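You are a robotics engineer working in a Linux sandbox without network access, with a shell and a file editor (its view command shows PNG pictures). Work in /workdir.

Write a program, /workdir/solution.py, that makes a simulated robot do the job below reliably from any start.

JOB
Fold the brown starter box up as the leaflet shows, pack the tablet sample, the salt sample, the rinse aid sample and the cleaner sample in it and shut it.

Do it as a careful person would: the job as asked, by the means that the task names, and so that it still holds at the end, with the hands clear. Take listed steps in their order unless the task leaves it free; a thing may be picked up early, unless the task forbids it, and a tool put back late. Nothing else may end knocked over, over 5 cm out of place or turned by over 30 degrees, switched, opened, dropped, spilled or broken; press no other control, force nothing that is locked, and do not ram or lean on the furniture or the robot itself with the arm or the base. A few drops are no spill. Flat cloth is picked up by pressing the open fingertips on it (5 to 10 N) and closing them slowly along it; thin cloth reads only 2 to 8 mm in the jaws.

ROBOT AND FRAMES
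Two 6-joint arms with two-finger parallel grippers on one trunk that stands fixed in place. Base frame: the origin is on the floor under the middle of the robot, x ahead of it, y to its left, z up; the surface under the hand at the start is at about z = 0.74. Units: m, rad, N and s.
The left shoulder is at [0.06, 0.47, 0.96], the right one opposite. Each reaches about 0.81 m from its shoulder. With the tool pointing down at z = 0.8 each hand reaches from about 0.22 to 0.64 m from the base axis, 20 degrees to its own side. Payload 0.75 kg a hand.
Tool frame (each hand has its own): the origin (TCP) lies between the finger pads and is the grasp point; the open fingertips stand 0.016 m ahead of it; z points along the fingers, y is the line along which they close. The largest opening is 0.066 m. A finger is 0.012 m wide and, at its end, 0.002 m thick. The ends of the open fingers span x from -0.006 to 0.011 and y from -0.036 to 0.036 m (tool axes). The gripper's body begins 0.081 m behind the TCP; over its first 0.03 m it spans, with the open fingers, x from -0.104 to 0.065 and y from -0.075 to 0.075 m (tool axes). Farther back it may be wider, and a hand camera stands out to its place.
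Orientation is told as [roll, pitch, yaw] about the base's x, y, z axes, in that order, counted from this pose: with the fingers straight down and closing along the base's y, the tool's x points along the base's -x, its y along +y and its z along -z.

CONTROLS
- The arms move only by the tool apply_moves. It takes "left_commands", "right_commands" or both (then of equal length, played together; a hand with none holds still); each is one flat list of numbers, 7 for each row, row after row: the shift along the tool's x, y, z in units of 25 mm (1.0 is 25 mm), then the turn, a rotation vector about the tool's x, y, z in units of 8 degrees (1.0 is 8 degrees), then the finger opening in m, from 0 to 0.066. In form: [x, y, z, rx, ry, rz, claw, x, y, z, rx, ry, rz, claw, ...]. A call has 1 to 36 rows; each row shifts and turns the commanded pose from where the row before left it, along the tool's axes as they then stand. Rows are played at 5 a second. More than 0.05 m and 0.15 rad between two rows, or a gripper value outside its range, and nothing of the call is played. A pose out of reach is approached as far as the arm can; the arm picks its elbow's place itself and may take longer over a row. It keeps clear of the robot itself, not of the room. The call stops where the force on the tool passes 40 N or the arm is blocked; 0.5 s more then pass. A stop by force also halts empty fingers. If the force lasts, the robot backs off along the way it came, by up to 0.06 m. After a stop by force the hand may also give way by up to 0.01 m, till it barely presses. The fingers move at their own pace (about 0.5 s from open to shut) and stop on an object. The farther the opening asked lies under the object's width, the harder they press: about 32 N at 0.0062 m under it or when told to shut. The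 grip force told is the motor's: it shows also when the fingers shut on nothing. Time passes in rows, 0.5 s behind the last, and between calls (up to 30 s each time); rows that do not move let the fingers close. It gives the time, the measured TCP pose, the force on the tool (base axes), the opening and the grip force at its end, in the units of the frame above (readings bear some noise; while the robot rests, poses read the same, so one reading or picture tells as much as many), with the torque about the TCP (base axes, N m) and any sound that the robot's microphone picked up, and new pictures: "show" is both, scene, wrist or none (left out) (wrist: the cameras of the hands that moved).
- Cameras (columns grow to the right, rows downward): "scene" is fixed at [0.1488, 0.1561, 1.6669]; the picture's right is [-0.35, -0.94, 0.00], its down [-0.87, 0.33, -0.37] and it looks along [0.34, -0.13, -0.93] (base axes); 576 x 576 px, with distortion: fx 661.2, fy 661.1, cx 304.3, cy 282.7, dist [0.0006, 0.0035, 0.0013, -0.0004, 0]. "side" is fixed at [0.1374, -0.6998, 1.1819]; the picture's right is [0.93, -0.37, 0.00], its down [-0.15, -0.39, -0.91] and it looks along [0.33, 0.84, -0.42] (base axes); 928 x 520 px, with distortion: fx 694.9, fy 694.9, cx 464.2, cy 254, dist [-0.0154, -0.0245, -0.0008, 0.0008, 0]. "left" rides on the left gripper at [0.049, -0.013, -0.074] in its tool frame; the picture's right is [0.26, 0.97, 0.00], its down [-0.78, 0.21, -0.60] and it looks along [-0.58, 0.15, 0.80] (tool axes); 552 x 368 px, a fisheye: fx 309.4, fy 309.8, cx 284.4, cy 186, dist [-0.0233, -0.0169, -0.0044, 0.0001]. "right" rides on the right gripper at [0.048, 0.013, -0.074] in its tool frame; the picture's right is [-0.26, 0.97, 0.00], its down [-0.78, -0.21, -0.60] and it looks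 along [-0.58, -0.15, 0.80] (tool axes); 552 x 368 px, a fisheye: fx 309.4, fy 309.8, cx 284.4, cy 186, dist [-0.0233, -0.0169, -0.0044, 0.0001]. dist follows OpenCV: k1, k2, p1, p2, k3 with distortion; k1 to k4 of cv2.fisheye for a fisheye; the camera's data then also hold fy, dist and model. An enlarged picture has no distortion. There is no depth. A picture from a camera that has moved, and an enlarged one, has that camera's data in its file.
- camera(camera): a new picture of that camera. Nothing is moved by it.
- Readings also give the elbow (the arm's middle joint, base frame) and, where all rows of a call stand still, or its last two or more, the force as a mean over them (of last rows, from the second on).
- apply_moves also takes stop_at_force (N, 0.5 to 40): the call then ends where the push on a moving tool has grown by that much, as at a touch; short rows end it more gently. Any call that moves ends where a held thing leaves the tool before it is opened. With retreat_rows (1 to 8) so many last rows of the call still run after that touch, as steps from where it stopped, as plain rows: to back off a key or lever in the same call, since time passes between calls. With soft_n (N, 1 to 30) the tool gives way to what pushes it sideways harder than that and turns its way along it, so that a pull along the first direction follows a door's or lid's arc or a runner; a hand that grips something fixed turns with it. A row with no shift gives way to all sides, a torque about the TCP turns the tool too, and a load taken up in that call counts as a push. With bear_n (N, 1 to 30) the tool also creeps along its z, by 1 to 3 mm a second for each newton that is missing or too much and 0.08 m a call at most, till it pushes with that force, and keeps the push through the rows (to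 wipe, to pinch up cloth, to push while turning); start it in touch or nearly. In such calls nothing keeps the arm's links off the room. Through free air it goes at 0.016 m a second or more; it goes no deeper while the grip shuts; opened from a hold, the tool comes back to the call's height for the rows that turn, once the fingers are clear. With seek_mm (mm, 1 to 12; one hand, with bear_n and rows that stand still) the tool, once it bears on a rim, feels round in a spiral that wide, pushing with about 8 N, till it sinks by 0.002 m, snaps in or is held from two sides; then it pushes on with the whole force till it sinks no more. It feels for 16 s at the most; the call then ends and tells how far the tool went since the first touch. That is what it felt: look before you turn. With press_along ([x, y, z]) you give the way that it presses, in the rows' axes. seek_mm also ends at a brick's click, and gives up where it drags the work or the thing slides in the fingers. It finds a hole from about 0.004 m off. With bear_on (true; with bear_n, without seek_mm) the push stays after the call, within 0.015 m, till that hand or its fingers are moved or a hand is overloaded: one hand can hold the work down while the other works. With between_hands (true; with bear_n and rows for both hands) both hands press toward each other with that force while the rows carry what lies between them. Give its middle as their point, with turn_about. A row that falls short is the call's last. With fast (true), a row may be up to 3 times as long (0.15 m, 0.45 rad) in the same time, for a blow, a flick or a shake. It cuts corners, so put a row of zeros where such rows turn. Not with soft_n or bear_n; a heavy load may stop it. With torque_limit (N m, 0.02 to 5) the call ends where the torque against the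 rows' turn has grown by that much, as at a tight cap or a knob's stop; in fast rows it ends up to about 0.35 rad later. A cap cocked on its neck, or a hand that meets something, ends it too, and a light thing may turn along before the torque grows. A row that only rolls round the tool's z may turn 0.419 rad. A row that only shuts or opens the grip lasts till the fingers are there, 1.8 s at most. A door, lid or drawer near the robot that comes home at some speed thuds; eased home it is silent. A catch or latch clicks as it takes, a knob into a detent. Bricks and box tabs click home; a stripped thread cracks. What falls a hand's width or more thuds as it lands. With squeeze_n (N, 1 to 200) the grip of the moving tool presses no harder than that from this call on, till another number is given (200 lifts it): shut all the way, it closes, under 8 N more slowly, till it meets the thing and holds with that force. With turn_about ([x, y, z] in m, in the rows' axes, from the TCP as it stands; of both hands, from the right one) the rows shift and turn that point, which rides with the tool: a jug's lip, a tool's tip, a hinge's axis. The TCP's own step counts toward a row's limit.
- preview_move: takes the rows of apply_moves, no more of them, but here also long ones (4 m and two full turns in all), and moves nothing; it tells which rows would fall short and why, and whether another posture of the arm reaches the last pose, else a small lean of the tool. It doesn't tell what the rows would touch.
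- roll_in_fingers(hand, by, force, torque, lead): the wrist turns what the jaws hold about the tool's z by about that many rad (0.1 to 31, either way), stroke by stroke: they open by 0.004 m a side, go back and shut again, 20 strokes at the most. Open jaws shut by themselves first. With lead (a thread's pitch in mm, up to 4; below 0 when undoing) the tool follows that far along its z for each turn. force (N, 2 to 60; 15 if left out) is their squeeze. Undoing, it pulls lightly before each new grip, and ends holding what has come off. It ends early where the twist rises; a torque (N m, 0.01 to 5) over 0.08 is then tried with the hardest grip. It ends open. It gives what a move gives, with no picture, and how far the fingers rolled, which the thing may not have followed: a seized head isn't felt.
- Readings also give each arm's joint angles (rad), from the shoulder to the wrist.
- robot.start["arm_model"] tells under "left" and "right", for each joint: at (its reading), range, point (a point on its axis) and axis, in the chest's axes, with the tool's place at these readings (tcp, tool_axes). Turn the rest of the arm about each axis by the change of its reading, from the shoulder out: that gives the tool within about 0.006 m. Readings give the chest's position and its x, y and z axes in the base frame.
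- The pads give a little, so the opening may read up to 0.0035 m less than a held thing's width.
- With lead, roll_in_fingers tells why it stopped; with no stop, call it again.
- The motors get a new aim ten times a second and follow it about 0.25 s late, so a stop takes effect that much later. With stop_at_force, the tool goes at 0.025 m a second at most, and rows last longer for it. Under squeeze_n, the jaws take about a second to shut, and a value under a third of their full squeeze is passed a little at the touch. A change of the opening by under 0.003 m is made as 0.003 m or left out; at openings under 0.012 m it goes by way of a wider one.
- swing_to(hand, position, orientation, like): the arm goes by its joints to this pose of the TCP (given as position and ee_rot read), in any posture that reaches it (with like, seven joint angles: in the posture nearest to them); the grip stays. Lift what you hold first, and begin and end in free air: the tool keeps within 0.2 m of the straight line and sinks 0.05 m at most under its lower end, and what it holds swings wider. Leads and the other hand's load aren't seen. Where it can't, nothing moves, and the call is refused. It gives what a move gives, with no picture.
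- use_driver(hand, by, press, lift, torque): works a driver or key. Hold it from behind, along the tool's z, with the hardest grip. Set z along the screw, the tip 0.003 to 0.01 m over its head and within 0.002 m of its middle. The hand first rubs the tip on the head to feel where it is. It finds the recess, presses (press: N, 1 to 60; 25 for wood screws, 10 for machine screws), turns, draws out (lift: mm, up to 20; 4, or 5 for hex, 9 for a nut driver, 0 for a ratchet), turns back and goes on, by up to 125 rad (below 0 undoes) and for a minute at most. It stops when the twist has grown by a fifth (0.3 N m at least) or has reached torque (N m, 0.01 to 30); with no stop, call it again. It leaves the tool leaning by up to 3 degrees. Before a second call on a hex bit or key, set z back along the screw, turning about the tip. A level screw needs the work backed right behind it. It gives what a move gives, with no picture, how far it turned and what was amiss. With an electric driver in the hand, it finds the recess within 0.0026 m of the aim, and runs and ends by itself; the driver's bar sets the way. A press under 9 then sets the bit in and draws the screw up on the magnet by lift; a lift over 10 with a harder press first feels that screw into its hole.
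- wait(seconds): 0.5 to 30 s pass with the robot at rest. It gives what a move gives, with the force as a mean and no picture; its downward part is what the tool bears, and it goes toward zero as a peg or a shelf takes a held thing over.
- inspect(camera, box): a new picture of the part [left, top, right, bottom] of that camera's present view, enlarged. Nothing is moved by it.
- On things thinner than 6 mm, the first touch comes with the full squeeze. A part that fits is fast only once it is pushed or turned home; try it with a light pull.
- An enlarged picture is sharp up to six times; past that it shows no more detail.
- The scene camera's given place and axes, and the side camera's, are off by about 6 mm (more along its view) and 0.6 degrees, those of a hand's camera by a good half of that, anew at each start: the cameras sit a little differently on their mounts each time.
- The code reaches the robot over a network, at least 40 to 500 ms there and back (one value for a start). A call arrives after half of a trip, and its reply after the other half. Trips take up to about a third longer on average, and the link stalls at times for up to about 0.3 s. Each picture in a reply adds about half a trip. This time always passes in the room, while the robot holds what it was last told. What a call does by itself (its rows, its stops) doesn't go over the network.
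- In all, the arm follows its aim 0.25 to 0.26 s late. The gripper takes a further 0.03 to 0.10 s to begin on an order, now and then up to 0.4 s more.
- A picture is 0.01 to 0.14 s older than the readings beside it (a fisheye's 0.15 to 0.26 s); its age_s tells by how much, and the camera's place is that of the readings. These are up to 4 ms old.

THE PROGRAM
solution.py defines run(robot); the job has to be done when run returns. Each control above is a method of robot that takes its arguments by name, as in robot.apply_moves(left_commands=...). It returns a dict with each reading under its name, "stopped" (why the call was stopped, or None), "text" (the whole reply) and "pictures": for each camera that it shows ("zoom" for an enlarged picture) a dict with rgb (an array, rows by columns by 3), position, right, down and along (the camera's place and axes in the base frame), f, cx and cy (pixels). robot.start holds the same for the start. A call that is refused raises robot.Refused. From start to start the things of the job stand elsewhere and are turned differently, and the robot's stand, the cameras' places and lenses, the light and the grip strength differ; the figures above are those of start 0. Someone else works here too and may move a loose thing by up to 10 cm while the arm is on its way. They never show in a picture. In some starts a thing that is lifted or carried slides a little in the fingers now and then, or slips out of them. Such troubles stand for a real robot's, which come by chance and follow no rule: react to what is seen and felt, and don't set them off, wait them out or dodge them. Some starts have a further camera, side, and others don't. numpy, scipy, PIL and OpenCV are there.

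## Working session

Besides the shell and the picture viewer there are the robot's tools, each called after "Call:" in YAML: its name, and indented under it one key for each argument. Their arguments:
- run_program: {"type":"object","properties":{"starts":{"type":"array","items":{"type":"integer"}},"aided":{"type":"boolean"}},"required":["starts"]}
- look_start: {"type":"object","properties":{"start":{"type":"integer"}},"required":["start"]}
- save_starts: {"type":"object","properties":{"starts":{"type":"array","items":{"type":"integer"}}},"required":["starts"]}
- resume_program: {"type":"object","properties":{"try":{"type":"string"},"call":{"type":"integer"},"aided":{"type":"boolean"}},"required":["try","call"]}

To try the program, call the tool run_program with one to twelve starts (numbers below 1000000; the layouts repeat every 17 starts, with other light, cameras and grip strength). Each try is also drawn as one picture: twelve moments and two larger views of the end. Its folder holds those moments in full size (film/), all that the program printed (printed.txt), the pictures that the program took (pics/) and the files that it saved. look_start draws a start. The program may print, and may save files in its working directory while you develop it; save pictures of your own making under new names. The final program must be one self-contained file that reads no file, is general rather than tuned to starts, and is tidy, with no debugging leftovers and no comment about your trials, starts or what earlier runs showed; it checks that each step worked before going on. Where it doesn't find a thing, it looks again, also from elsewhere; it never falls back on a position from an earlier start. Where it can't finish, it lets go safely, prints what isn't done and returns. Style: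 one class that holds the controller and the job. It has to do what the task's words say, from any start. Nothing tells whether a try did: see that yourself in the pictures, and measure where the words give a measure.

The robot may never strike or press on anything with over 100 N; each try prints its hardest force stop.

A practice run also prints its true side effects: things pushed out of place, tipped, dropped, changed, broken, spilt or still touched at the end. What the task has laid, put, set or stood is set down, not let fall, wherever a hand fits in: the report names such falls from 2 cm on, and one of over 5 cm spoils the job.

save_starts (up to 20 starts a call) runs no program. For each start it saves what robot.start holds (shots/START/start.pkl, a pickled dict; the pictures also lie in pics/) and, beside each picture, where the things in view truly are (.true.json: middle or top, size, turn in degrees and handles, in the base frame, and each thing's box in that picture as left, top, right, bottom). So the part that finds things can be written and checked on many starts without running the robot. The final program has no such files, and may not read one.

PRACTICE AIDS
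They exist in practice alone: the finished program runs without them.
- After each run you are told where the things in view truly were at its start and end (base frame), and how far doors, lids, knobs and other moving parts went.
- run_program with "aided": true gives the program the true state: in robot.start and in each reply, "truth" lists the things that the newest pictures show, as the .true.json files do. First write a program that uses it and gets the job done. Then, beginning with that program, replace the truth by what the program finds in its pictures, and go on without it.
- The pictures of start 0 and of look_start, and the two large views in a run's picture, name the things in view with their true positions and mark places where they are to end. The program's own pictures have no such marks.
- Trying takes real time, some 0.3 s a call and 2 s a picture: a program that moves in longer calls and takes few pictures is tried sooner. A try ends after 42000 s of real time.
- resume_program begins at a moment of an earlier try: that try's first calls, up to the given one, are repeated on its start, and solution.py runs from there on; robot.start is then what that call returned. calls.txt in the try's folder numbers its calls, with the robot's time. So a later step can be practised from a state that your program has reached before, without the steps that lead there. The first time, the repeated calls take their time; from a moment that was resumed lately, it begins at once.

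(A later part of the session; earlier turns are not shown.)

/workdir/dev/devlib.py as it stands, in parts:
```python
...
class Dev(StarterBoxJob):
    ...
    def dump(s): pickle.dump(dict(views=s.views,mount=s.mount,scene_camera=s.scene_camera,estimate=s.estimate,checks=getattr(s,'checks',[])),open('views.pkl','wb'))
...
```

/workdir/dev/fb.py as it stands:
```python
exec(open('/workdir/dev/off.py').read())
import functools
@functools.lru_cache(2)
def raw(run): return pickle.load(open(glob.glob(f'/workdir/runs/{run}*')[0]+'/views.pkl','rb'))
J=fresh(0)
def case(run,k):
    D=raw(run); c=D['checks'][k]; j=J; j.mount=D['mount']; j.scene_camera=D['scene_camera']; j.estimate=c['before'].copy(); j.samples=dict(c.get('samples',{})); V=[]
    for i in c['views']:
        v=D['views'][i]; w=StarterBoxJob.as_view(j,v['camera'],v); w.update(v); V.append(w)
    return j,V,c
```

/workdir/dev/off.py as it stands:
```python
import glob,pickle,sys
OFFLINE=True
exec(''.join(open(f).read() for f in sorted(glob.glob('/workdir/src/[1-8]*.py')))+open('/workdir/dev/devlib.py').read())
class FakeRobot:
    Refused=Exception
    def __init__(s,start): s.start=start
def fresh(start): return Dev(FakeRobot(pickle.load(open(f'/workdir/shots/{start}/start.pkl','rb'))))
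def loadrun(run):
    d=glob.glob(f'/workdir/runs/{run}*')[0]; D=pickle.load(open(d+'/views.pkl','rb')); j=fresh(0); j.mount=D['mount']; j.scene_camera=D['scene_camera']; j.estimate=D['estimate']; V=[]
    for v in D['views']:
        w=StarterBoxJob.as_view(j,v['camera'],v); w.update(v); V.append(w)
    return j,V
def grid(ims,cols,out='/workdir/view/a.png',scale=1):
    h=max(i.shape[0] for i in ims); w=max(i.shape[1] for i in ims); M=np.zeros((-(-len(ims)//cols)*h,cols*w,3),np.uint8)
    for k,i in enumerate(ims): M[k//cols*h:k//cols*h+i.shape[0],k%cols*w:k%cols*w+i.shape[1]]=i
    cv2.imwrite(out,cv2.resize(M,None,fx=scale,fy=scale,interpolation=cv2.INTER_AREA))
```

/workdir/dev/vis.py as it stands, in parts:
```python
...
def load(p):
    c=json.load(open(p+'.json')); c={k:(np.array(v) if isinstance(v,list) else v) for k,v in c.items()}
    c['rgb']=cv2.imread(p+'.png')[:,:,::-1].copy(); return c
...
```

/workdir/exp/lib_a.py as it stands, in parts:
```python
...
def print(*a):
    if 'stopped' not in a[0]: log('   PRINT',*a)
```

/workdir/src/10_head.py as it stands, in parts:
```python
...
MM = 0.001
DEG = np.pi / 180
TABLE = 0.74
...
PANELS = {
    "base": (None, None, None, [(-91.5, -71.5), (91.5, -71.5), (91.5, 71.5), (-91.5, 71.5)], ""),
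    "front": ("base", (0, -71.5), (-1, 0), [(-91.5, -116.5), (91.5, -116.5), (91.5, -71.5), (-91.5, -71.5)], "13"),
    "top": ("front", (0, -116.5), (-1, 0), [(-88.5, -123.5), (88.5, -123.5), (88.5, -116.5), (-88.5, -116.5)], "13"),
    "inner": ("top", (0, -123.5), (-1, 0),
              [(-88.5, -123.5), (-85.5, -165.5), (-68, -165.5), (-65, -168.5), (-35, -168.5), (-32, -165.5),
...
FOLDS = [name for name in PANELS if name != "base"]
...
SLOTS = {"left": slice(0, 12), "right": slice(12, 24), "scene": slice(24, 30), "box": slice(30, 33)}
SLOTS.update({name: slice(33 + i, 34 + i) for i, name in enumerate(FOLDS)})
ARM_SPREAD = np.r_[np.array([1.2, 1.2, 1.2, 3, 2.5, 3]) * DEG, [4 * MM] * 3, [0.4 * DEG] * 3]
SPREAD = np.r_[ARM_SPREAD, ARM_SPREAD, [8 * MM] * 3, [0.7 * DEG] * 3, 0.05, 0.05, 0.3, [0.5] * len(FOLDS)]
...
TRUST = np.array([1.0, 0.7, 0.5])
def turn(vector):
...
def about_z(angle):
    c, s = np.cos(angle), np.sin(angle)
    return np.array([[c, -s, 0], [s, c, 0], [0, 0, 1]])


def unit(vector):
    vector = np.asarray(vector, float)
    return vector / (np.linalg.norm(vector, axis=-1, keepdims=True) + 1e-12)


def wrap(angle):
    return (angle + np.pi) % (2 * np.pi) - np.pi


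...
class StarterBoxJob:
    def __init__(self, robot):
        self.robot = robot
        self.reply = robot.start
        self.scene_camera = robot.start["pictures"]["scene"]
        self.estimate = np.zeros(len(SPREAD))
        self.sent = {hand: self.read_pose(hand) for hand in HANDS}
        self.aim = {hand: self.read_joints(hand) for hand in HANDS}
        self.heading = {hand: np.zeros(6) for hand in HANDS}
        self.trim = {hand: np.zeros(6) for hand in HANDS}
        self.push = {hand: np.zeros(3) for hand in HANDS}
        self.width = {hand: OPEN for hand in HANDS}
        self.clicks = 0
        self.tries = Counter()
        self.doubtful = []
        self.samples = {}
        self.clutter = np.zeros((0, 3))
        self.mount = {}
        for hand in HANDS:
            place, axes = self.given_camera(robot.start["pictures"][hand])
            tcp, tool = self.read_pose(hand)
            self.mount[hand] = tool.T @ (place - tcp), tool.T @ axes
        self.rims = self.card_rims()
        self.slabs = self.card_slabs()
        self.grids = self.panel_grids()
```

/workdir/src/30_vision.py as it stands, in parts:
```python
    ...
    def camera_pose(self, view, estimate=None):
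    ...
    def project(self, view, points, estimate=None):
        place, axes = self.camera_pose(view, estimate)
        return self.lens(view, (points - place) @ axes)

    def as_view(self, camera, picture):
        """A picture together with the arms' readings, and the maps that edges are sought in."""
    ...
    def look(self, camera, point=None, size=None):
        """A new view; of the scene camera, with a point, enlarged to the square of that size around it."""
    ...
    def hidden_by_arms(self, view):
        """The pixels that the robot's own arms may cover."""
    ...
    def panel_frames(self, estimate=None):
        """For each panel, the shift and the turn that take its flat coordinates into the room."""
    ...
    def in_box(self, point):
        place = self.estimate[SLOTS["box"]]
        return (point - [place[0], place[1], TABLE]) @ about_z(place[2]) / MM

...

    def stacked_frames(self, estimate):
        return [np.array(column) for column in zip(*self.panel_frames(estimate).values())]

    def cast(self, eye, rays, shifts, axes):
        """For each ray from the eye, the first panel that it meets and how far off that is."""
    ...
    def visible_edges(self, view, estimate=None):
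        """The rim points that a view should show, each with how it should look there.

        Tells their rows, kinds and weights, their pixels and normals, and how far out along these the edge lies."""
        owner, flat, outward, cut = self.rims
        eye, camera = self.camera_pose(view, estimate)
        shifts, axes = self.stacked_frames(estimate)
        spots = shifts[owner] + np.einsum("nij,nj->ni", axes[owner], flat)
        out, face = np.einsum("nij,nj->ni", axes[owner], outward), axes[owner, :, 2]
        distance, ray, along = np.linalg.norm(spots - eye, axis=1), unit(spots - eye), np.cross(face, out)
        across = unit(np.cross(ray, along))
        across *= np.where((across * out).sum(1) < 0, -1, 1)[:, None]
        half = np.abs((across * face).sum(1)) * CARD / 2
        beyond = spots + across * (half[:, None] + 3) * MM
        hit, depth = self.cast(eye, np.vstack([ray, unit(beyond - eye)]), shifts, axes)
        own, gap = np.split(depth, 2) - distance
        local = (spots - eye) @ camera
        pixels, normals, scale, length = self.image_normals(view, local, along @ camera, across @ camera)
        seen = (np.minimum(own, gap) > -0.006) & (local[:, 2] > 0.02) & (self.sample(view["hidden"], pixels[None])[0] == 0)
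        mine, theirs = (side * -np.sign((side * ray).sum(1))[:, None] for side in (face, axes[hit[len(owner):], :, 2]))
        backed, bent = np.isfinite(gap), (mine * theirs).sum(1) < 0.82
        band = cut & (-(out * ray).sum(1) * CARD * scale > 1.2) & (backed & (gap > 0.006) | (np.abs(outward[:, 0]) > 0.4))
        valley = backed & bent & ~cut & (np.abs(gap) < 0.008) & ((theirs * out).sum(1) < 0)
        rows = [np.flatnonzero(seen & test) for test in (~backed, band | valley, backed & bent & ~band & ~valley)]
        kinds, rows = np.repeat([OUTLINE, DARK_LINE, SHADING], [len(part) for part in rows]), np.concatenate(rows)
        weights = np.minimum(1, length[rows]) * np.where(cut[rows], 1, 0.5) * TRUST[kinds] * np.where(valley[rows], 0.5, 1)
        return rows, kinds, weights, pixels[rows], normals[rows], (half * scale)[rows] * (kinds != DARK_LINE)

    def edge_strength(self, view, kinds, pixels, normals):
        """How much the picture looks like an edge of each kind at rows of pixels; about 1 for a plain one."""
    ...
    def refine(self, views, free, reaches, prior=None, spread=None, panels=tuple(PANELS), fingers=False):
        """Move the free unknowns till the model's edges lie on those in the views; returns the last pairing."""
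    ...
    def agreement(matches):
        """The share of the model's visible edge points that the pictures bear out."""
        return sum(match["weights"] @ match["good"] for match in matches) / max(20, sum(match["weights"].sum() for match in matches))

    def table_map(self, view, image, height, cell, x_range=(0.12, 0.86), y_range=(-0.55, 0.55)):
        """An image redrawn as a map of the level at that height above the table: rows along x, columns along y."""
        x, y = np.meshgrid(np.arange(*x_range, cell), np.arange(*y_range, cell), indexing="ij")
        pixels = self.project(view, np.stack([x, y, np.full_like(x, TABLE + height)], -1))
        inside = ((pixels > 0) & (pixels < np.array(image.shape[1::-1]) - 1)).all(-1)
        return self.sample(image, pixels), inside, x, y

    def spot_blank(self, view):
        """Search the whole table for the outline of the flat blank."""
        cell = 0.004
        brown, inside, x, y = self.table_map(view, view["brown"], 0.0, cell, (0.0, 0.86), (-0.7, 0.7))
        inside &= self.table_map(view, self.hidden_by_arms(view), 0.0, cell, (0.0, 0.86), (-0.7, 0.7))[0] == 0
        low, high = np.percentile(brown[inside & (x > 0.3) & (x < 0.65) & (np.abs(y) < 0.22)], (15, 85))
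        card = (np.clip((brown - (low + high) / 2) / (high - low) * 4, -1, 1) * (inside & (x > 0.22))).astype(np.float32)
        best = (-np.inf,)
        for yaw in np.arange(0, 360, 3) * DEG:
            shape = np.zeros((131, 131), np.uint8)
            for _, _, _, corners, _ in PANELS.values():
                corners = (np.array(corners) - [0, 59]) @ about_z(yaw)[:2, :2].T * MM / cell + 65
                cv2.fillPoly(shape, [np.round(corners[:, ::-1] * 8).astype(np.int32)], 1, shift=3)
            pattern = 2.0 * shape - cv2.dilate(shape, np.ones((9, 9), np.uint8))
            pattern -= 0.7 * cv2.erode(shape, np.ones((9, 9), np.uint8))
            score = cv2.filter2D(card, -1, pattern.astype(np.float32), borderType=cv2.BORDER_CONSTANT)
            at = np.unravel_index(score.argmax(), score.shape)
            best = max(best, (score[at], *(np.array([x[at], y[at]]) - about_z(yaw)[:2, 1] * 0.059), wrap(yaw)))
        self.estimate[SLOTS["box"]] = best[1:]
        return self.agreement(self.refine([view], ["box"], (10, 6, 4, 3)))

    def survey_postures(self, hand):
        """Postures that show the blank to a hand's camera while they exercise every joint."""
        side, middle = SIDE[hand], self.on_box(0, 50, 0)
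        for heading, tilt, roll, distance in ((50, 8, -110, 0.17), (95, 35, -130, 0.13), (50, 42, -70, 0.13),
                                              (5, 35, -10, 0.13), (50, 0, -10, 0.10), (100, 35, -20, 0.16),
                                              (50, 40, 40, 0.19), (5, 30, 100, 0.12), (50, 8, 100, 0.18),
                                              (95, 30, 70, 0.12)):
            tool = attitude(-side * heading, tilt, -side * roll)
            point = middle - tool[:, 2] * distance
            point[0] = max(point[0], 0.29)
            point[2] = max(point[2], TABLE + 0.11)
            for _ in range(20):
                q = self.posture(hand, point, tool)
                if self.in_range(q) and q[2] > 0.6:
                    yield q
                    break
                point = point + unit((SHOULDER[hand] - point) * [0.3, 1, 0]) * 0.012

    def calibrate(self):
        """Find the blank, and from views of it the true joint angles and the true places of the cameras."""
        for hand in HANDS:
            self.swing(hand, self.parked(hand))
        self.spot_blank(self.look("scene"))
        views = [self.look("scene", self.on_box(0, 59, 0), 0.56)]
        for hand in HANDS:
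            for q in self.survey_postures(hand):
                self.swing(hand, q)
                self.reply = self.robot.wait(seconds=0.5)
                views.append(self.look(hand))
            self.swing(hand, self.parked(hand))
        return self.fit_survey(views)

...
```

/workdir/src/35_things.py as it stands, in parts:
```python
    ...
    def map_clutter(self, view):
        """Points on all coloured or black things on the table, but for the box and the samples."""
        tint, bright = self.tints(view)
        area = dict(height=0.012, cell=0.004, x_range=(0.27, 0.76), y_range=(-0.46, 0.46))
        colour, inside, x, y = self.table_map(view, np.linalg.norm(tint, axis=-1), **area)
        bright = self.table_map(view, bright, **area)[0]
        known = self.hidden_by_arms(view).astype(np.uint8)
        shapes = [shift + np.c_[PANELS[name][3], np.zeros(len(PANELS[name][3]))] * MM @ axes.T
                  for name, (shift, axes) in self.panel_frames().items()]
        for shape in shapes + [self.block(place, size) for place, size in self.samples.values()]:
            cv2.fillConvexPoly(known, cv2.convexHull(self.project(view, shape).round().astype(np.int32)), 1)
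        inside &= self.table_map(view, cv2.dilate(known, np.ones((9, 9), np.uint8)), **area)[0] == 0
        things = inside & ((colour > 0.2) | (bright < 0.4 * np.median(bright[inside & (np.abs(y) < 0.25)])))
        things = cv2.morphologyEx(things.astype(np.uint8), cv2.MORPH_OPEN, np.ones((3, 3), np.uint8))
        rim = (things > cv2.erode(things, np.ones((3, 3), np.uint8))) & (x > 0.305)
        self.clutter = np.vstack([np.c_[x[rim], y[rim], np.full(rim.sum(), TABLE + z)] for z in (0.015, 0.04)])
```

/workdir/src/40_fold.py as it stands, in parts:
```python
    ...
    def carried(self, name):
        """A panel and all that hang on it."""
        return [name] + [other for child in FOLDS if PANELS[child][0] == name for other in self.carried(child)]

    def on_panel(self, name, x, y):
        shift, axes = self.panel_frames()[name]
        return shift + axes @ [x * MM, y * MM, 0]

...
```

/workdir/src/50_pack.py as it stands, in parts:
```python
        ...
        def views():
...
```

```bash
cd /workdir; cat > /tmp/ed.py <<'E'
s=open('src/30_vision.py').read()
def cut(s,a,b,new):
    i=s.index(a); k=s.index(b,i); return s[:i]+new+s[k:]
s=cut(s,'    def spot_blank','    def survey_postures','''    def spot_box(self, view, swings):
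        """Search the table for the outline of the box as it stands, turned by any of some angles."""
        cell, area = 0.004, ((0.0, 0.86), (-0.7, 0.7))
        brown, inside, x, y = self.table_map(view, view["brown"], 0.0, cell, *area)
        inside &= self.table_map(view, self.hidden_by_arms(view), 0.0, cell, *area)[0] == 0
        if self.shades is None:
            self.shades = np.percentile(brown[inside & (x > 0.3) & (x < 0.65) & (np.abs(y) < 0.22)], (15, 85))
        card = np.clip((brown - self.shades.mean()) / np.ptp(self.shades) * 4, -1, 1) * (inside & (x > 0.22))
        eye, trial, best = self.camera_pose(view)[0], self.estimate.copy(), (-np.inf,)
        for yaw in self.yaw() + np.array(swings) * DEG:
            trial[SLOTS["box"]][2] = yaw
            centre, shape = trial[SLOTS["box"]][:2] + about_z(yaw)[:2, 1] * 0.059, np.zeros((131, 131), np.uint8)
            for corners in self.panel_corners(trial):
                corners = eye[:2] + (corners - eye)[:, :2] * (TABLE - eye[2]) / (corners - eye)[:, 2:]
                cv2.fillPoly(shape, [np.round(((corners - centre) / cell + 65)[:, ::-1] * 8).astype(np.int32)], 1, shift=3)
            pattern = 2.0 * shape - cv2.dilate(shape, np.ones((9, 9), np.uint8))
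            pattern -= 0.7 * cv2.erode(shape, np.ones((9, 9), np.uint8))
            score = cv2.filter2D(card.astype(np.float32), -1, pattern.astype(np.float32), borderType=cv2.BORDER_CONSTANT)
            at = np.unravel_index(score.argmax(), score.shape)
            best = max(best, (score[at], *(np.array([x[at], y[at]]) - about_z(yaw)[:2, 1] * 0.059), wrap(yaw)))
        self.estimate[SLOTS["box"]] = best[1:]

    def evidence(self, views, estimate):
        """How well the views bear out the edges that the box would show."""
        total = 0.0
        for view in views:
            _, kinds, weights, pixels, normals, offsets = self.visible_edges(view, estimate)
            if len(kinds):
                strength = self.edge_strength(view, kinds, (pixels + normals * offsets[:, None])[:, None], normals)
                total += weights @ (np.tanh(np.maximum(strength[:, 0], 0)) - 0.3)
        return total

    def place_box(self, view, firm):
        """Fit the box's place to the edges of some panels, both from where it is expected and from a search."""
        expected, fits = self.estimate.copy(), []
        for search in (False, True):
            self.estimate = expected.copy()
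            if search:
                self.spot_box(view, range(-36, 37, 3))
            matches = self.refine([view], ["box"], (12, 8, 5, 4, 3), panels=firm)
            fits.append((self.evidence([view], self.estimate), self.agreement(matches), self.estimate))
        _, agreement, self.estimate = max(fits, key=lambda fit: fit[0])
        return agreement

    def scan_fold(self, views, name, expected):
        """Try a panel at all its angles; tells the best evidence, less the surprise at that angle."""
        _, pivot, axis, _, _ = PANELS[name]
        radius = max(np.abs((np.array(PANELS[part][3]) - pivot) @ axis[::-1]).max() for part in self.carried(name))
        trial, scores = self.estimate.copy(), []
        angles = np.arange(-46 * DEG * ("ear" in name), 125 * DEG, 1.6 / radius)
        for angle in angles:
            trial[SLOTS[name]] = angle
            scores.append(self.evidence(views, trial) - 2 * np.log1p(((angle - expected) / (15 * DEG)) ** 2))
        self.estimate[SLOTS[name]] = angles[np.argmax(scores)]
        return max(scores)

    def fit_folds(self, views, names):
        """Find the angles of the named panels, and follow the others that stand up. Each hand's view may be a little off."""
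        prior, cameras = self.estimate.copy(), [view["camera"] + " camera" for view in views[1:]]
        firm = [name for name in PANELS if name not in names]
        raised = [name for name in firm[1:] if self.angle(name) > 25]
        spread = SPREAD.copy()
        for name in raised:
            spread[SLOTS[name]] = 3 * DEG
        for name in cameras:
            spread[SLOTS[name]] = [3 * MM] * 3 + [0.8 * DEG] * 3
        if cameras:
            self.refine(views[1:], cameras, (10, 6, 4), prior, spread, firm)
        for _ in range(1 + (len(names) > 1)):
            for name in names:
                self.scan_fold(views, name, prior[SLOTS[name]][0])
            matches = self.refine(views, ["box", *cameras, *raised, *names], (4, 3), prior, spread)
        self.seen=(self.estimate.copy(),matches)
        for name in cameras:
            self.estimate[SLOTS[name]] = prior[SLOTS[name]]

''')
s=s.replace('''    def stacked_frames(''','''    def panel_corners(self, estimate=None):
        return [shift + np.array(PANELS[name][3]) * MM @ axes[:, :2].T for name, (shift, axes) in self.panel_frames(estimate).items()]

    def stacked_frames(''')
s=s.replace('''        self.spot_blank(self.look("scene"))
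''','''        view = self.look("scene")
        self.spot_box(view, range(0, 360, 3))
        self.refine([view], ["box"], (10, 6, 4, 3))
''')
open('src/30_vision.py','w').write(s)
s=open('src/10_head.py').read()
s=s.replace('''SLOTS.update({name''','''SLOTS.update({"left camera": slice(6, 12), "right camera": slice(18, 24)})
SLOTS.update({name''').replace("        self.clicks = 0\n","        self.shades = None\n        self.clicks = 0\n")
open('src/10_head.py','w').write(s)
s=open('src/35_things.py').read()
s=s.replace('''        shapes = [shift + np.c_[PANELS[name][3], np.zeros(len(PANELS[name][3]))] * MM @ axes.T
                  for name, (shift, axes) in self.panel_frames().items()]
        for shape in shapes + [''','''        for shape in self.panel_corners() + [''')
open('src/35_things.py','w').write(s)
E
python3 /tmp/ed.py; cat >> dev/fb.py <<'E'
@functools.lru_cache(50)
def shades(run):
    D=raw(run); j=J; j.mount=D['mount']; j.scene_camera=D['scene_camera']; j.estimate=np.zeros(len(SPREAD)); v=D['views'][0]; w=StarterBoxJob.as_view(j,'scene',v); w.update(v); j.shades=None; j.spot_box(w,[0]); return j.shades
def solve(run,k,change=None):
    sh=shades(run); j,V,c=case(run,k); j.shades=sh
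    if change: change(j,c)
    names=c['names']; firm=[n for n in PANELS if n not in names]
    j.agree=j.place_box(V[0],firm); j.fit_folds(V,names); return j,V,c
def report(j,c):
    d=j.estimate-c['truth']; d[32]=wrap(d[32])
    return '%-16s a%.2f/%.2f %s '%(c['op'],j.agree,j.agreement(j.seen[1]),(d[30:33]*[1e3,1e3,57.3]).round(1))+' '.join('%s %.0f:%+.0f'%(n,c['truth'][SLOTS[n]][0]/DEG,d[SLOTS[n]][0]/DEG) for n in FOLDS if abs(d[SLOTS[n]][0])>2.5*DEG)
E
cat > /tmp/a.py <<'E'
exec(open('/workdir/dev/fb.py').read())
import time
r=sys.argv[1]
for k in range(len(raw(r)['checks'])):
    t=time.time(); j,V,c=solve(r,k); print(k,'%.0fs'%(time.time()-t),report(j,c),flush=True)
E
export OMP_NUM_THREADS=1 OPENBLAS_NUM_THREADS=1; python3 /tmp/a.py 104_start9
```

```text
0 0s cal              a0.94/0.94 [-0.   0.1 -0.1] 
1 0s drag             a0.98/0.98 [0.4 0.2 0.4] 
2 0s drag             a0.96/0.96 [ 0.8 -0.4  0.4] 
3 8s pry              a0.98/0.96 [ 0.7 -0.2  0.5] 
4 0s drag             a0.99/0.99 [ 0.5 -0.4  0.1] 
5 4s fold_over side-  a0.99/0.98 [ 0.1  0.4 -0.1] 
6 0s drag             a0.91/0.91 [1.  0.1 0.7] 
7 5s tilt_box side+   a0.91/0.93 [ 1.  -0.2  0.6] 
8 4s fold_over side+  a0.90/0.91 [ 0.9  0.2 -0.1] 
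9 0s drag             a0.95/0.96 [1.2 0.  0.3] 
10 4s fold_ear ear+    a0.97/0.93 [ 0.6 -0.5  0.5] 
11 4s fold_ear rear+   a0.96/0.91 [0.8 0.1 0.6] 
12 0s drag             a0.94/0.95 [ 1.  -0.4  0.5] 
13 4s fold_ear ear-    a0.89/0.92 [ 1.  -0.4  0.4] 
14 0s drag             a0.94/0.95 [ 0.6 -0.3 -0.2] 
15 4s fold_ear rear-   a0.93/0.92 [ 0.6 -0.3  0. ] 
16 4s pry              a0.94/0.93 [ 0.1 -0.3  0. ] front 0:+3 top 7:-8 inner -1:+5
17 4s pry              a0.94/0.93 [0.6 0.5 0.2] front 16:+3 top 10:-7
18 4s fold_over front  a0.92/0.90 [0.5 0.6 0.3] top 10:-3
19 12s roll_front       a0.97/0.83 [1.1 0.2 0.5] top 81:+9 inner 98:-10 ear+ 90:-6 ear- 90:-6
20 0s drag             a0.92/0.91 [ 1.   0.  -0.2] 
21 2s tilt_box wing-   a0.88/0.90 [1.4 0.4 0.7] wing- 16:+6
22 1s fold_over wing-  a0.90/0.89 [0.8 0.6 0.3] 
23 0s drag             a0.91/0.91 [0.6 0.1 0.7] 
24 2s tilt_box wing+   a0.89/0.88 [1.  0.1 0.2] 
25 1s fold_over wing+  a0.90/0.85 [0.9 0.1 0.1] 
26 0s drag             a0.90/0.90 [0.9 0.4 0.5] 
27 2s tilt_box flap    a0.86/0.87 [1.2 0.  0.2] 
28 1s fold_over flap   a0.89/0.89 [0.8 0.6 0.2] 
29 0s pack rinse aid   a0.89/0.91 [ 0.7  0.5 -0. ] 
30 0s pull_sample cleaner a0.89/0.91 [ 0.7  0.6 -0. ] 
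31 0s pack cleaner     a0.88/0.91 [ 0.7  0.1 -0.1] 
32 0s pack tablet      a0.89/0.91 [ 0.7  0.1 -0.1] 
33 0s pull_sample salt a0.89/0.91 [ 0.7  0.1 -0.1] 
34 0s pack salt        a0.89/0.91 [ 0.8  0.  -0.1] 
35 14s raise_back       a0.83/0.86 [ 1.3  0.  -0.2] 
36 15s shut_lid         a0.51/0.67 [1.3 0.7 0.1] lid 94:-4 flap 86:-14 rear+ 89:-3 rear- 90:-11
```

```bash
cd /workdir; cat > dev/fball.py <<'E'
exec(open('/workdir/dev/fb.py').read())
import time,multiprocessing as mp
cv2.setNumThreads(1)
ops=sys.argv[1].split(',') if len(sys.argv)>1 else ['']
def one(r):
    out=[]
    for k,c in enumerate(raw(r)['checks']):
        if any(c['op'].startswith(o) for o in ops):
            j,V,c=solve(r,k); out.append(dict(run=r,k=k,op=c['op'],est=j.estimate.copy(),truth=c['truth'],before=c['before'],line=report(j,c),names=c['names']))
    return out
runs=[r.split('/')[-1] for r in sorted(glob.glob('/workdir/runs/104_*')+glob.glob('/workdir/runs/094_*'))]
with mp.Pool(2) as p: R=sum(p.map(one,runs,1),[])
pickle.dump(R,open('/tmp/R.pkl','wb'))
E
cat > dev/fbsum.py <<'E'
exec(open('/workdir/dev/fb.py').read())
import collections,re
R=pickle.load(open('/tmp/R.pkl','rb')); S=collections.defaultdict(list)
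def edge(e): J.estimate=e; return J.in_box(J.on_panel('inner',0,-165.5))[2]
for r in R:
    d=r['est']-r['truth']; d[32]=wrap(d[32]); op=re.sub('[+-]','',r['op']); op=op.split()[0] if op[:2] in('pa','pu') else op
    S['pose'].append(np.linalg.norm(d[30:32])*1e3); S['yaw'].append(d[32]/DEG)
    for n in r['names']: S[op+':'+re.sub('[+-]','',n)].append(d[SLOTS[n]][0]/DEG)
    if 'inner' in r['names']: S[op+':edge'].append(edge(r['est'])-edge(r['truth']))
for k,a in sorted(S.items()): print('%-24s n%3d'%(k,len(a)),np.percentile(a,(0,10,50,90,100)).round(1))
E
export OMP_NUM_THREADS=1 OPENBLAS_NUM_THREADS=1; time python3 dev/fball.py; python3 dev/fbsum.py
```

```text
Still running in the background as job /tmp/bash_jobs.1000/695145cc1307 (pid 12838).
```

```bash
cat /tmp/bash_jobs.1000/695145cc1307/stdout /tmp/bash_jobs.1000/695145cc1307/stderr
```

```text
fold_ear ear:ear         n 34 [-0.9 -0.5  0.   0.5  1.6]
fold_ear ear:rear        n 34 [-1.7 -0.2  0.3  1.1  1.6]
fold_ear ear:side        n 34 [-0.5 -0.1  0.4  0.7 15. ]
fold_ear rear:ear        n 34 [-0.5 -0.3  0.1  0.5  0.9]
fold_ear rear:rear       n 34 [-2.4 -1.5 -1.  -0.5  4.2]
fold_ear rear:side       n 34 [-0.2  0.   0.3  0.6 16.8]
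fold_over flap:flap      n 11 [0.3 0.4 0.7 1.2 1.2]
fold_over front:edge     n 56 [-3.4 -2.9 -0.2  0.5  2.7]
fold_over front:front    n 56 [-1.3 -1.   0.4  1.9  6.5]
fold_over front:inner    n 56 [-13.9  -8.6   2.2   5.1  10.5]
fold_over front:top      n 56 [-12.4  -4.7   2.3   9.3  13.7]
fold_over side:ear       n 35 [-0.8 -0.4 -0.1  0.6  1.4]
fold_over side:rear      n 35 [-1.6  0.   0.2  0.7 31. ]
fold_over side:side      n 35 [-0.8 -0.4  0.2  3.9  6.8]
fold_over wing:wing      n 22 [-0.7 -0.3  0.5  6.5  7.3]
pose                     n588 [0.  0.3 0.7 1.4 2.4]
pry:ear                  n 64 [-0.8 -0.5  0.2  0.7  7.6]
pry:edge                 n 37 [-4.3 -0.7 -0.2  0.5  1.5]
pry:front                n 37 [-0.8  0.6  1.8  2.5  3.1]
pry:inner                n 37 [-21.3  -0.1   2.3   6.5   9.8]
pry:rear                 n 64 [-1.7 -0.2  0.4  1.   1.4]
pry:side                 n 64 [-5.  -1.4 -0.7  1.5 24.2]
pry:top                  n 37 [-11.9  -9.5  -5.8  -1.2  15.2]
raise_back:back          n 17 [-2.2 -1.8 -1.5 -0.8 -0.5]
raise_back:flap          n 17 [-1.  -0.5  0.3  0.9  1. ]
raise_back:lid           n 17 [0.4 0.6 1.5 2.2 2.3]
raise_back:rear          n 34 [-5.7 -3.4 -1.5 -0.5 -0.1]
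raise_back:wing          n 34 [-0.6 -0.   0.6  6.7 11.1]
roll_front:ear           n 64 [-6.6 -5.8 -1.9  2.5 13.6]
roll_front:edge          n 32 [-50.6  -4.   -0.6   0.5   1.7]
roll_front:front         n 32 [-14.6  -0.6   0.1   1.4   8.5]
roll_front:inner         n 32 [-19.2 -11.7   1.9  21.   74.3]
roll_front:rear          n 38 [-8.3 -3.2 -0.8  0.4  5.8]
roll_front:side          n 64 [-0.6 -0.1  0.7 13.4 26. ]
roll_front:top           n 32 [-21.5 -15.2   6.8  12.5  44.7]
shut_lid:back            n  9 [-2.1 -1.1 -0.3  1.5  1.9]
shut_lid:flap            n  9 [-17.6 -15.5   1.3   4.3   6.9]
shut_lid:lid             n  9 [-4.3 -4.2 -1.7  0.9  2.5]
shut_lid:rear            n 18 [-12.3 -11.   -4.6  -3.1  -2.8]
shut_lid:wing            n 18 [-12.4  -5.8  -1.    0.6   0.8]
tilt_box flap:flap       n 11 [1.  1.7 2.3 3.5 4.1]
tilt_box flap:side       n 11 [-0.5 -0.4 -0.1  0.   0.1]
tilt_box side:ear        n 17 [-0.6 -0.5 -0.1  0.5  0.5]
tilt_box side:rear       n 17 [0.1 0.3 0.8 1.2 1.4]
tilt_box side:side       n 34 [-2.6 -2.4 -1.2  0.2  6.1]
tilt_box wing:side       n 22 [-0.4 -0.2  0.7  1.   6.3]
tilt_box wing:wing       n 22 [-3.1 -2.5  0.7  5.5  6.5]
yaw                      n588 [-1.2 -0.3  0.1  0.7  1.1]

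real	17m4.464s
user	33m14.731s
sys	0m3.592s
```

```bash
cd /workdir; cat > /tmp/a.py <<'E'
exec(open('/workdir/dev/fb.py').read())
R=pickle.load(open('/tmp/R.pkl','rb'))
for r in R:
    d=(r['est']-r['truth'])/DEG
    bad=[n for n in r['names'] if abs(d[SLOTS[n]][0])>4.5 and n[:4] in('side','wing')]
    if bad and r['op'][:4] not in('shut','rais'): print(r['run'][2:].replace('start',''),r['k'],r['op'][:9],' '.join('%s %.0f:%+.0f'%(n,r['truth'][SLOTS[n]][0]/DEG,d[SLOTS[n]][0]) for n in bad),end=' | ')
E
python3 /tmp/a.py
cat >> dev/fb.py <<'E'
def show(j,v,name,est=None,half=(110,80),scale=2):
    e0=j.estimate; im=cv2.resize(np.ascontiguousarray(v['rgb'][:,:,::-1]),None,fx=scale,fy=scale,interpolation=cv2.INTER_CUBIC)
    est=j.seen[0] if est is None else est; rows,kinds,w,px,n,off=j.visible_edges(v,est)
    for p,k in zip(px+n*off[:,None],kinds): cv2.circle(im,(int((p[0]+.5)*scale),int((p[1]+.5)*scale)),1,[(0,255,0),(255,0,255),(255,255,0)][k],-1)
    sh,ax=j.panel_frames(est)[name]; u,t=j.project(v,sh+ax@j.grids[name].mean(0),est).astype(int); H,W=v['light'].shape; a,b=half; u=np.clip(u,a,W-a); t=np.clip(t,b,H-b)
    return im[(t-b)*scale:(t+b)*scale,(u-a)*scale:(u+a)*scale]
E
```

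```text
4_0 4 fold_over side+ 86:+6 | 4_0 16 roll_fron side+ 90:+6 | 4_0 19 fold_over wing+ 92:+7 | 4_10 21 roll_fron side+ 90:+18 | 4_10 23 tilt_box  wing+ 16:+5 | 4_10 24 fold_over wing+ 92:+7 | 4_11 2 pry side+ 8:-5 side- 1:+24 | 4_11 8 tilt_box  side+ 91:+6 | 4_11 13 fold_ear  side+ 79:+15 | 4_11 14 fold_ear  side+ 84:+17 | 4_11 18 roll_fron side+ 91:+6 | 4_11 23 tilt_box  side+ 92:+6 | 4_14 5 fold_over side+ 92:+6 | 4_14 19 roll_fron side+ 90:+22 | 4_14 22 fold_over wing+ 93:+7 | 4_9 19 tilt_box  wing- 16:+7 | 4_13 7 fold_over side+ 88:+7 | 4_13 19 roll_fron side+ 88:+26 | 4_13 20 roll_fron side+ 88:+6 | 4_15 20 tilt_box  wing+ 17:+6 | 4_2 17 roll_fron side+ 90:+16 | 4_2 21 roll_fron side+ 88:+26 | 4_4 18 roll_fron side+ 90:+25 | 4_5 12 fold_ear  side- 86:+6 | 4_5 17 roll_fron side- 89:+6 | 4_5 18 roll_fron side- 88:+5 | 4_8 6 fold_over side+ 91:+6 | 4_8 19 roll_fron side+ 89:+5 | 4_8 21 roll_fron side+ 88:+22 | 4_9 21 tilt_box  wing- 16:+6 | 
```

```bash
cd /workdir; cat > /tmp/a.py <<'E'
exec(open('/workdir/dev/fb.py').read())
ims=[]
for r,k,n in (('094_start0',4,'side+'),('094_start11',2,'side-'),('094_start11',13,'side+'),('104_start4',18,'side+'),('104_start9',21,'wing-')):
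    j,V,c=solve(r,k); ims+=[show(j,v,n) for v in V]
grid(ims,3)
E
python3 /tmp/a.py
```

```text
(no output)
```

View /workdir/view/a.png

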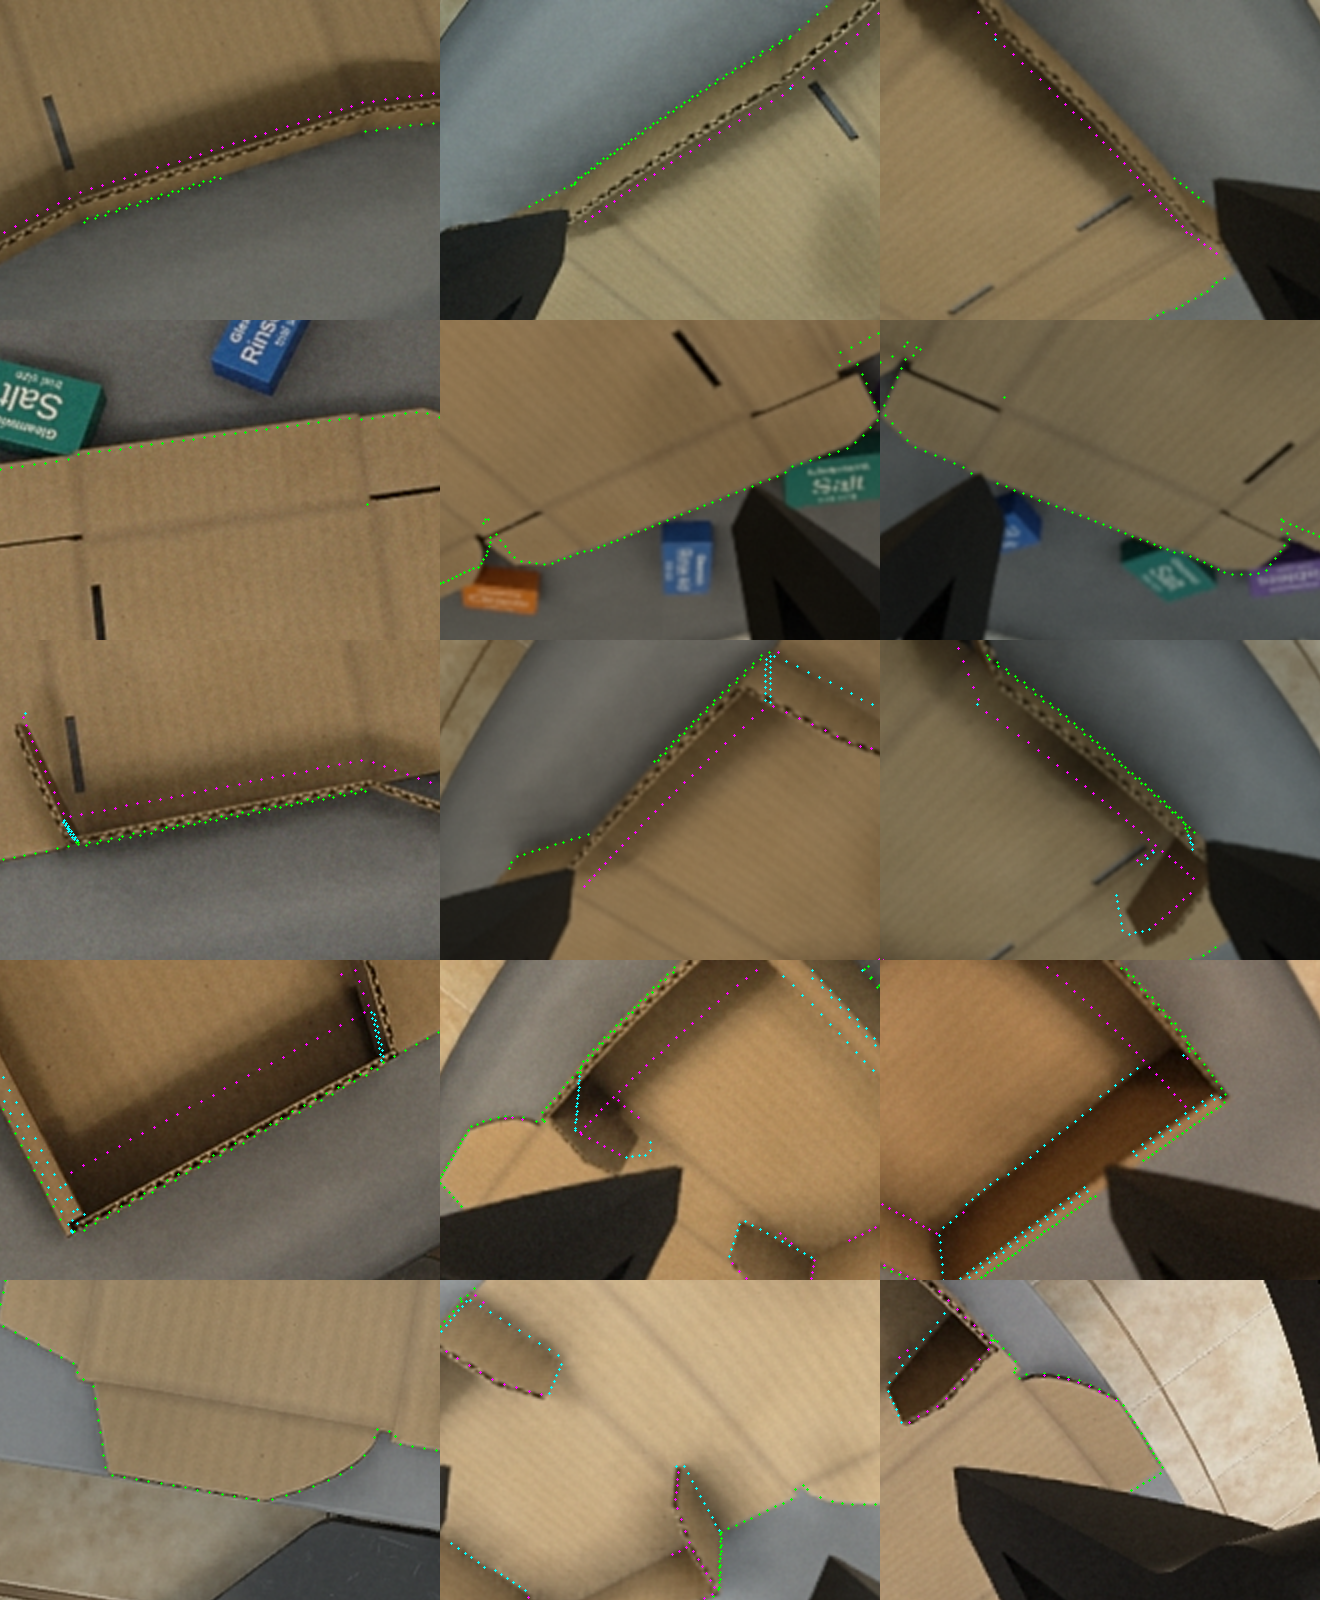

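```bash
cd /workdir; cat > /tmp/ed.py <<'E'
s=open('src/30_vision.py').read()
def rep(a,b):
    global s
    assert a in s,a
    s=s.replace(a,b)
rep('''        beyond = spots + across * (half[:, None] + 3) * MM
        hit, depth = self.cast(eye, np.vstack([ray, unit(beyond - eye)]), shifts, axes)
''','''        beyond = np.vstack([spots + across * (half[:, None] + margin) * MM for margin in (0.15, 2.5)])
        hit, depth = self.cast(eye, unit(beyond - eye), shifts, axes)
''')
rep('''        backed, bent = np.isfinite(gap), (mine * theirs).sum(1) < 0.82
''','''        backed, bent = np.isfinite(gap), (mine * theirs).sum(1) < 0.82
        seen &= backed | np.isinf(own)
''')
rep("np.minimum(1, length[rows]) * np.where(cut[rows], 1, 0.5) * TRUST[kinds] * np.where(valley[rows], 0.5, 1)","np.minimum(1, length[rows]) * TRUST[kinds] * np.where((backed & ~cut)[rows], 0.4, 1)")
rep('''        firm = [name for name in PANELS if name not in names]
        raised = [name for name in firm[1:] if self.angle(name) > 25]
''','''        raised = [name for name in FOLDS if self.angle(name) > 25 and name not in names]
''')
rep("(10, 6, 4), prior, spread, firm)","(10, 6, 4), prior, spread, self.firm_panels(names))")
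rep('''    def place_box(self, view, firm):
        """Fit the box's place to the edges of some panels, both from where it is expected and from a search."""''','''    def firm_panels(self, names):
        """The panels that stay where they are if the named ones turn."""
        return [name for name in PANELS if not any(name in self.carried(other) for other in names)]

    def place_box(self, view, firm):
        """Fit the box's place to the edges of some panels, both from where it is expected and from a search."""''')
open('src/30_vision.py','w').write(s)
s=open('dev/fb.py').read()
rep("names=c['names']; firm=[n for n in PANELS if n not in names]","""names=c['names']; op=c['op']
    if op=='pry' or op=='fold_over front' or op[:4]=='tilt': names=[n for n in names if 'ear' not in n and n!='inner']
    if op=='raise_back': names=['back']
    if op=='shut_lid': names=['back','lid']
    c['names']=names; firm=j.firm_panels(names)""")
open('dev/fb.py','w').write(s)
E
python3 /tmp/ed.py; export OMP_NUM_THREADS=1 OPENBLAS_NUM_THREADS=1; time python3 dev/fball.py pry,fold,tilt,roll,rais,shut; python3 dev/fbsum.py
```

```text
Still running in the background as job /tmp/bash_jobs.1000/9ce0d4c3534d (pid 13175).
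```

```bash
cat /tmp/bash_jobs.1000/9ce0d4c3534d/stdout /tmp/bash_jobs.1000/9ce0d4c3534d/stderr
```

```text
fold_ear ear:ear         n 34 [-1.  -0.6 -0.1  0.4  0.6]
fold_ear ear:rear        n 34 [-0.4 -0.   0.4  0.9  1.2]
fold_ear ear:side        n 34 [-0.9 -0.5  0.3  0.9  1.2]
fold_ear rear:ear        n 34 [-1.1 -0.6 -0.1  0.4  0.6]
fold_ear rear:rear       n 34 [-2.  -1.4 -0.9 -0.4 -0.3]
fold_ear rear:side       n 34 [-0.8 -0.2  0.4  0.9  1.2]
fold_over flap:flap      n 11 [-0.1  0.4  0.8  1.   1.5]
fold_over front:front    n 56 [-1.8 -0.4  0.6  2.4  4.7]
fold_over front:top      n 56 [-3.2 -0.8  2.2  7.  14. ]
fold_over side:ear       n 35 [-0.4 -0.1  0.1  0.8  1.1]
fold_over side:rear      n 35 [-0.   0.2  0.4  0.9  1.2]
fold_over side:side      n 35 [-1.1 -1.  -0.2  0.6  0.8]
fold_over wing:wing      n 22 [-1.4 -1.1 -0.3  1.1  1.3]
pose                     n369 [0.1 0.3 0.8 1.4 5.8]
pry:front                n 37 [0.  0.7 1.6 2.4 2.7]
pry:side                 n 64 [-1.6 -1.1 -0.5  1.8  9.8]
pry:top                  n 37 [-10.8  -5.8  -2.9  -0.2   9.4]
raise_back:back          n 17 [-3.1 -1.1  0.3 10.3 18.1]
roll_front:ear           n 64 [-4.3 -3.6 -0.5  8.6 10.3]
roll_front:edge          n 32 [-63.8  -4.   -0.9   0.4   0.7]
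roll_front:front         n 32 [-5.7 -0.7  0.5  1.5  5.7]
roll_front:inner         n 32 [-17.6 -14.3  -7.4  13.9  76.2]
roll_front:rear          n 38 [-2.5 -1.7 -0.7 -0.1  1.8]
roll_front:side          n 64 [-1.1 -0.9  0.6  1.5  6.6]
roll_front:top           n 32 [-14.8  -5.6   8.5  14.7  52.7]
shut_lid:back            n  9 [-1.4 -0.9 -0.3  1.3  2.3]
shut_lid:lid             n  9 [-4.8 -3.3 -2.   0.7  0.9]
tilt_box flap:flap       n 11 [1.3 1.4 2.  2.7 3.1]
tilt_box flap:side       n 11 [-0.9 -0.9 -0.6  0.1  0.2]
tilt_box side:side       n 34 [-2.7 -2.1 -1.3  0.   0.3]
tilt_box wing:side       n 22 [-1.  -0.8  0.6  1.3  1.6]
tilt_box wing:wing       n 22 [-3.6 -3.   0.8  4.8  6.4]
yaw                      n369 [-1.2 -0.4  0.1  0.6  1.1]

real	15m1.486s
user	27m57.658s
sys	0m4.359s
```

```bash
cd /workdir; cat > /tmp/a.py <<'E'
exec(open('/workdir/dev/fb.py').read())
R=pickle.load(open('/tmp/R.pkl','rb'))
def edge(e): J.estimate=e; return J.in_box(J.on_panel('inner',0,-165.5))[1:]
for r in R:
    d=(r['est']-r['truth'])/DEG; g=lambda n:d[SLOTS[n]][0]; op=r['op']
    if np.linalg.norm(d[30:32])*DEG>.0025 or op=='raise_back' and abs(g('back'))>4 or op=='pry' and max(abs(g('side+')),abs(g('side-')))>3 or op=='roll_front' and (abs(g('top')+g('inner'))>12 or abs(g('front'))>3) or op in('pry','fold_over front') and np.abs(edge(r['est'])-edge(r['truth'])).max()>3:
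        print(r['run'],r['k'],r['line'],edge(r['truth']).round(),edge(r['est']).round())
E
python3 /tmp/a.py | cut -c1-200
```

```text
094_start11 2 pry              a0.55/0.45 [ 4.9 -3.1 -1. ] side- 1:+10 [-165.    3.] [-166.    1.]
104_start1 21 fold_over front  a0.89/0.83 [ 0.5  0.1 -0.1] front 24:+3 [-95.  63.] [-91.  63.]
104_start1 22 fold_over front  a0.93/0.84 [ 0.8  0.6 -0.2]  [-95.  63.] [-91.  63.]
104_start1 26 fold_over front  a0.92/0.84 [ 0.3  0.7 -0.1] front 24:+5 [-95.  63.] [-90.  65.]
104_start1 27 fold_over front  a0.91/0.84 [-0.  -0.2 -0.1] front 24:+3 [-95.  63.] [-91.  63.]
104_start1 28 fold_over front  a0.93/0.85 [ 0.8  0.4 -0.1] front 24:+3 [-95.  63.] [-91.  63.]
104_start12 33 raise_back       a0.78/0.73 [ 0.2 -0.2  0.1] back 16:+11 lid 14:-14 flap 65:-3 wing- 103:+3 [-64.   6.] [-64.   6.]
104_start13 23 fold_over front  a0.88/0.86 [-0.6 -0.1 -0.7] top 47:+11 inner 63:-5 [-86.  56.] [-82.  53.]
104_start13 24 fold_over front  a0.85/0.85 [-0.1  0.2 -0.8] top 47:+5 [-86.  56.] [-82.  53.]
104_start13 25 fold_over front  a0.93/0.86 [ 0.3 -0.7 -0.9] top 47:+6 [-86.  56.] [-82.  53.]
104_start13 26 fold_over front  a0.91/0.85 [ 0.2 -0.1 -1. ] top 47:+5 [-86.  56.] [-82.  53.]
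104_start13 27 fold_over front  a0.94/0.86 [ 0.3 -0.6 -1. ] top 47:+5 [-86.  56.] [-82.  53.]
104_start13 28 fold_over front  a0.93/0.87 [-0.5  0.1 -1.1] top 47:+5 [-86.  56.] [-82.  54.]
104_start13 29 fold_over front  a0.92/0.86 [-0.2 -0.3 -1.2] top 47:+5 [-86.  56.] [-82.  54.]
104_start15 35 raise_back       a0.79/0.62 [-0.6 -0.5 -0.3] back -0:+18 lid 29:-29 flap 53:+13 rear+ 68:+8 [-64.   6.] [-63.   6.]
104_start2 19 pry              a0.71/0.81 [-0.  -0.6 -0.3] top 56:+8 inner 56:+48 ear+ 85:+3 ear- 80:+10 [-67.  57.] [-67.  17.]
104_start2 23 fold_over front  a0.87/0.85 [ 0.9 -0.2  0.3] top 56:+5 ear+ 81:-7 [-79.  52.] [-75.  50.]
104_start2 24 fold_over front  a0.92/0.87 [ 0.3 -0.2  0.1] top 54:+6 [-90.  52.] [-86.  49.]
104_start2 25 fold_over front  a0.93/0.87 [ 0.9 -0.6  0. ] top 56:+5 [-79.  52.] [-75.  50.]
104_start2 26 fold_over front  a0.90/0.87 [ 0.9 -0.7 -0. ] top 55:+6 [-86.  52.] [-82.  50.]
104_start2 27 fold_over front  a0.92/0.86 [ 0.4 -0.3 -0.1] top 56:+5 [-78.  52.] [-75.  50.]
104_start4 35 raise_back       a0.71/0.67 [-1.2 -0.4  0.4] back 15:+10 lid 14:-14 wing+ 89:+6 [-64.   6.] [-63.   6.]
104_start5 18 roll_front       a0.66/0.68 [ 1.3  1.9 -0.4] front 15:+6 top 28:+52 inner 35:+76 back 6:-6 [-129.   59.] [-77.   2.]
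104_start5 20 fold_over front  a0.88/0.79 [1.3 0.6 0.3] top 39:+3 [-99.  65.] [-95.  66.]
104_start5 21 fold_over front  a0.92/0.80 [0.7 1.2 0.4] top 39:+3 [-99.  65.] [-95.  66.]
104_start5 22 fold_over front  a0.92/0.80 [0.6 0.6 0.5] top 39:+3 [-99.  65.] [-95.  66.]
104_start5 23 fold_over front  a0.94/0.79 [0.6 1.4 0.5] front 25:+3 [-100.   65.] [-95.  66.]
104_start5 26 fold_over front  a0.91/0.76 [0.1 0.3 0.9] front 25:+4 [-99.  65.] [-94.  67.]
104_start6 20 pry              a0.72/0.82 [-1.   0.3 -1. ] top 57:+9 inner 57:+48 ear+ 84:+5 ear- 81:+10 [-67.  56.] [-68.  15.]
104_start6 21 roll_front       a0.94/0.81 [-1.5 -0.1  0. ] front 24:-6 top 49:+53 inner 55:+43 side+ 86:+7 [-89.  60.] [-78.  -4.]
104_start6 22 fold_over front  a0.91/0.86 [-1.   0.6 -0.3] top 56:+9 inner 61:-5 ear+ 78:-3 [-70.  54.] [-66.  51.]
104_start6 24 fold_over front  a0.75/0.88 [-1.1  0.1 -0.8] top 57:+7 ear+ 83:-9 [-78.  52.] [-75.  49.]
104_start6 27 fold_over front  a0.90/0.87 [-1.3  0.5 -0.9] top 57:+5 [-78.  52.] [-75.  50.]
104_start6 28 fold_over front  a0.88/0.85 [-1.2 -0.3 -1. ] top 55:+5 [-86.  52.] [-83.  50.]
104_start8 20 pry              a0.85/0.78 [ 1.3 -0.5 -0.3] top 54:-11 inner 63:+41 ear+ 87:+3 ear- 87:+4 [-56.  51.] [-58.  29.]
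104_start8 23 fold_over front  a0.89/0.84 [ 0.5 -0.2 -0.5] top 56:+8 inner 62:-4 [-76.  53.] [-73.  51.]
104_start8 25 fold_over front  a0.95/0.84 [0.7 0.  0.3] top 56:+7 ear+ 85:-5 ear- 85:-4 [-76.  53.] [-72.  50.]
104_start8 26 fold_over front  a0.94/0.82 [1.  0.1 0.2] top 54:+4 [-86.  53.] [-82.  52.]
104_start8 27 fold_over front  a0.94/0.85 [0.7 0.4 0.2] top 56:+5 ear+ 85:-3 [-76.  53.] [-72.  50.]
```

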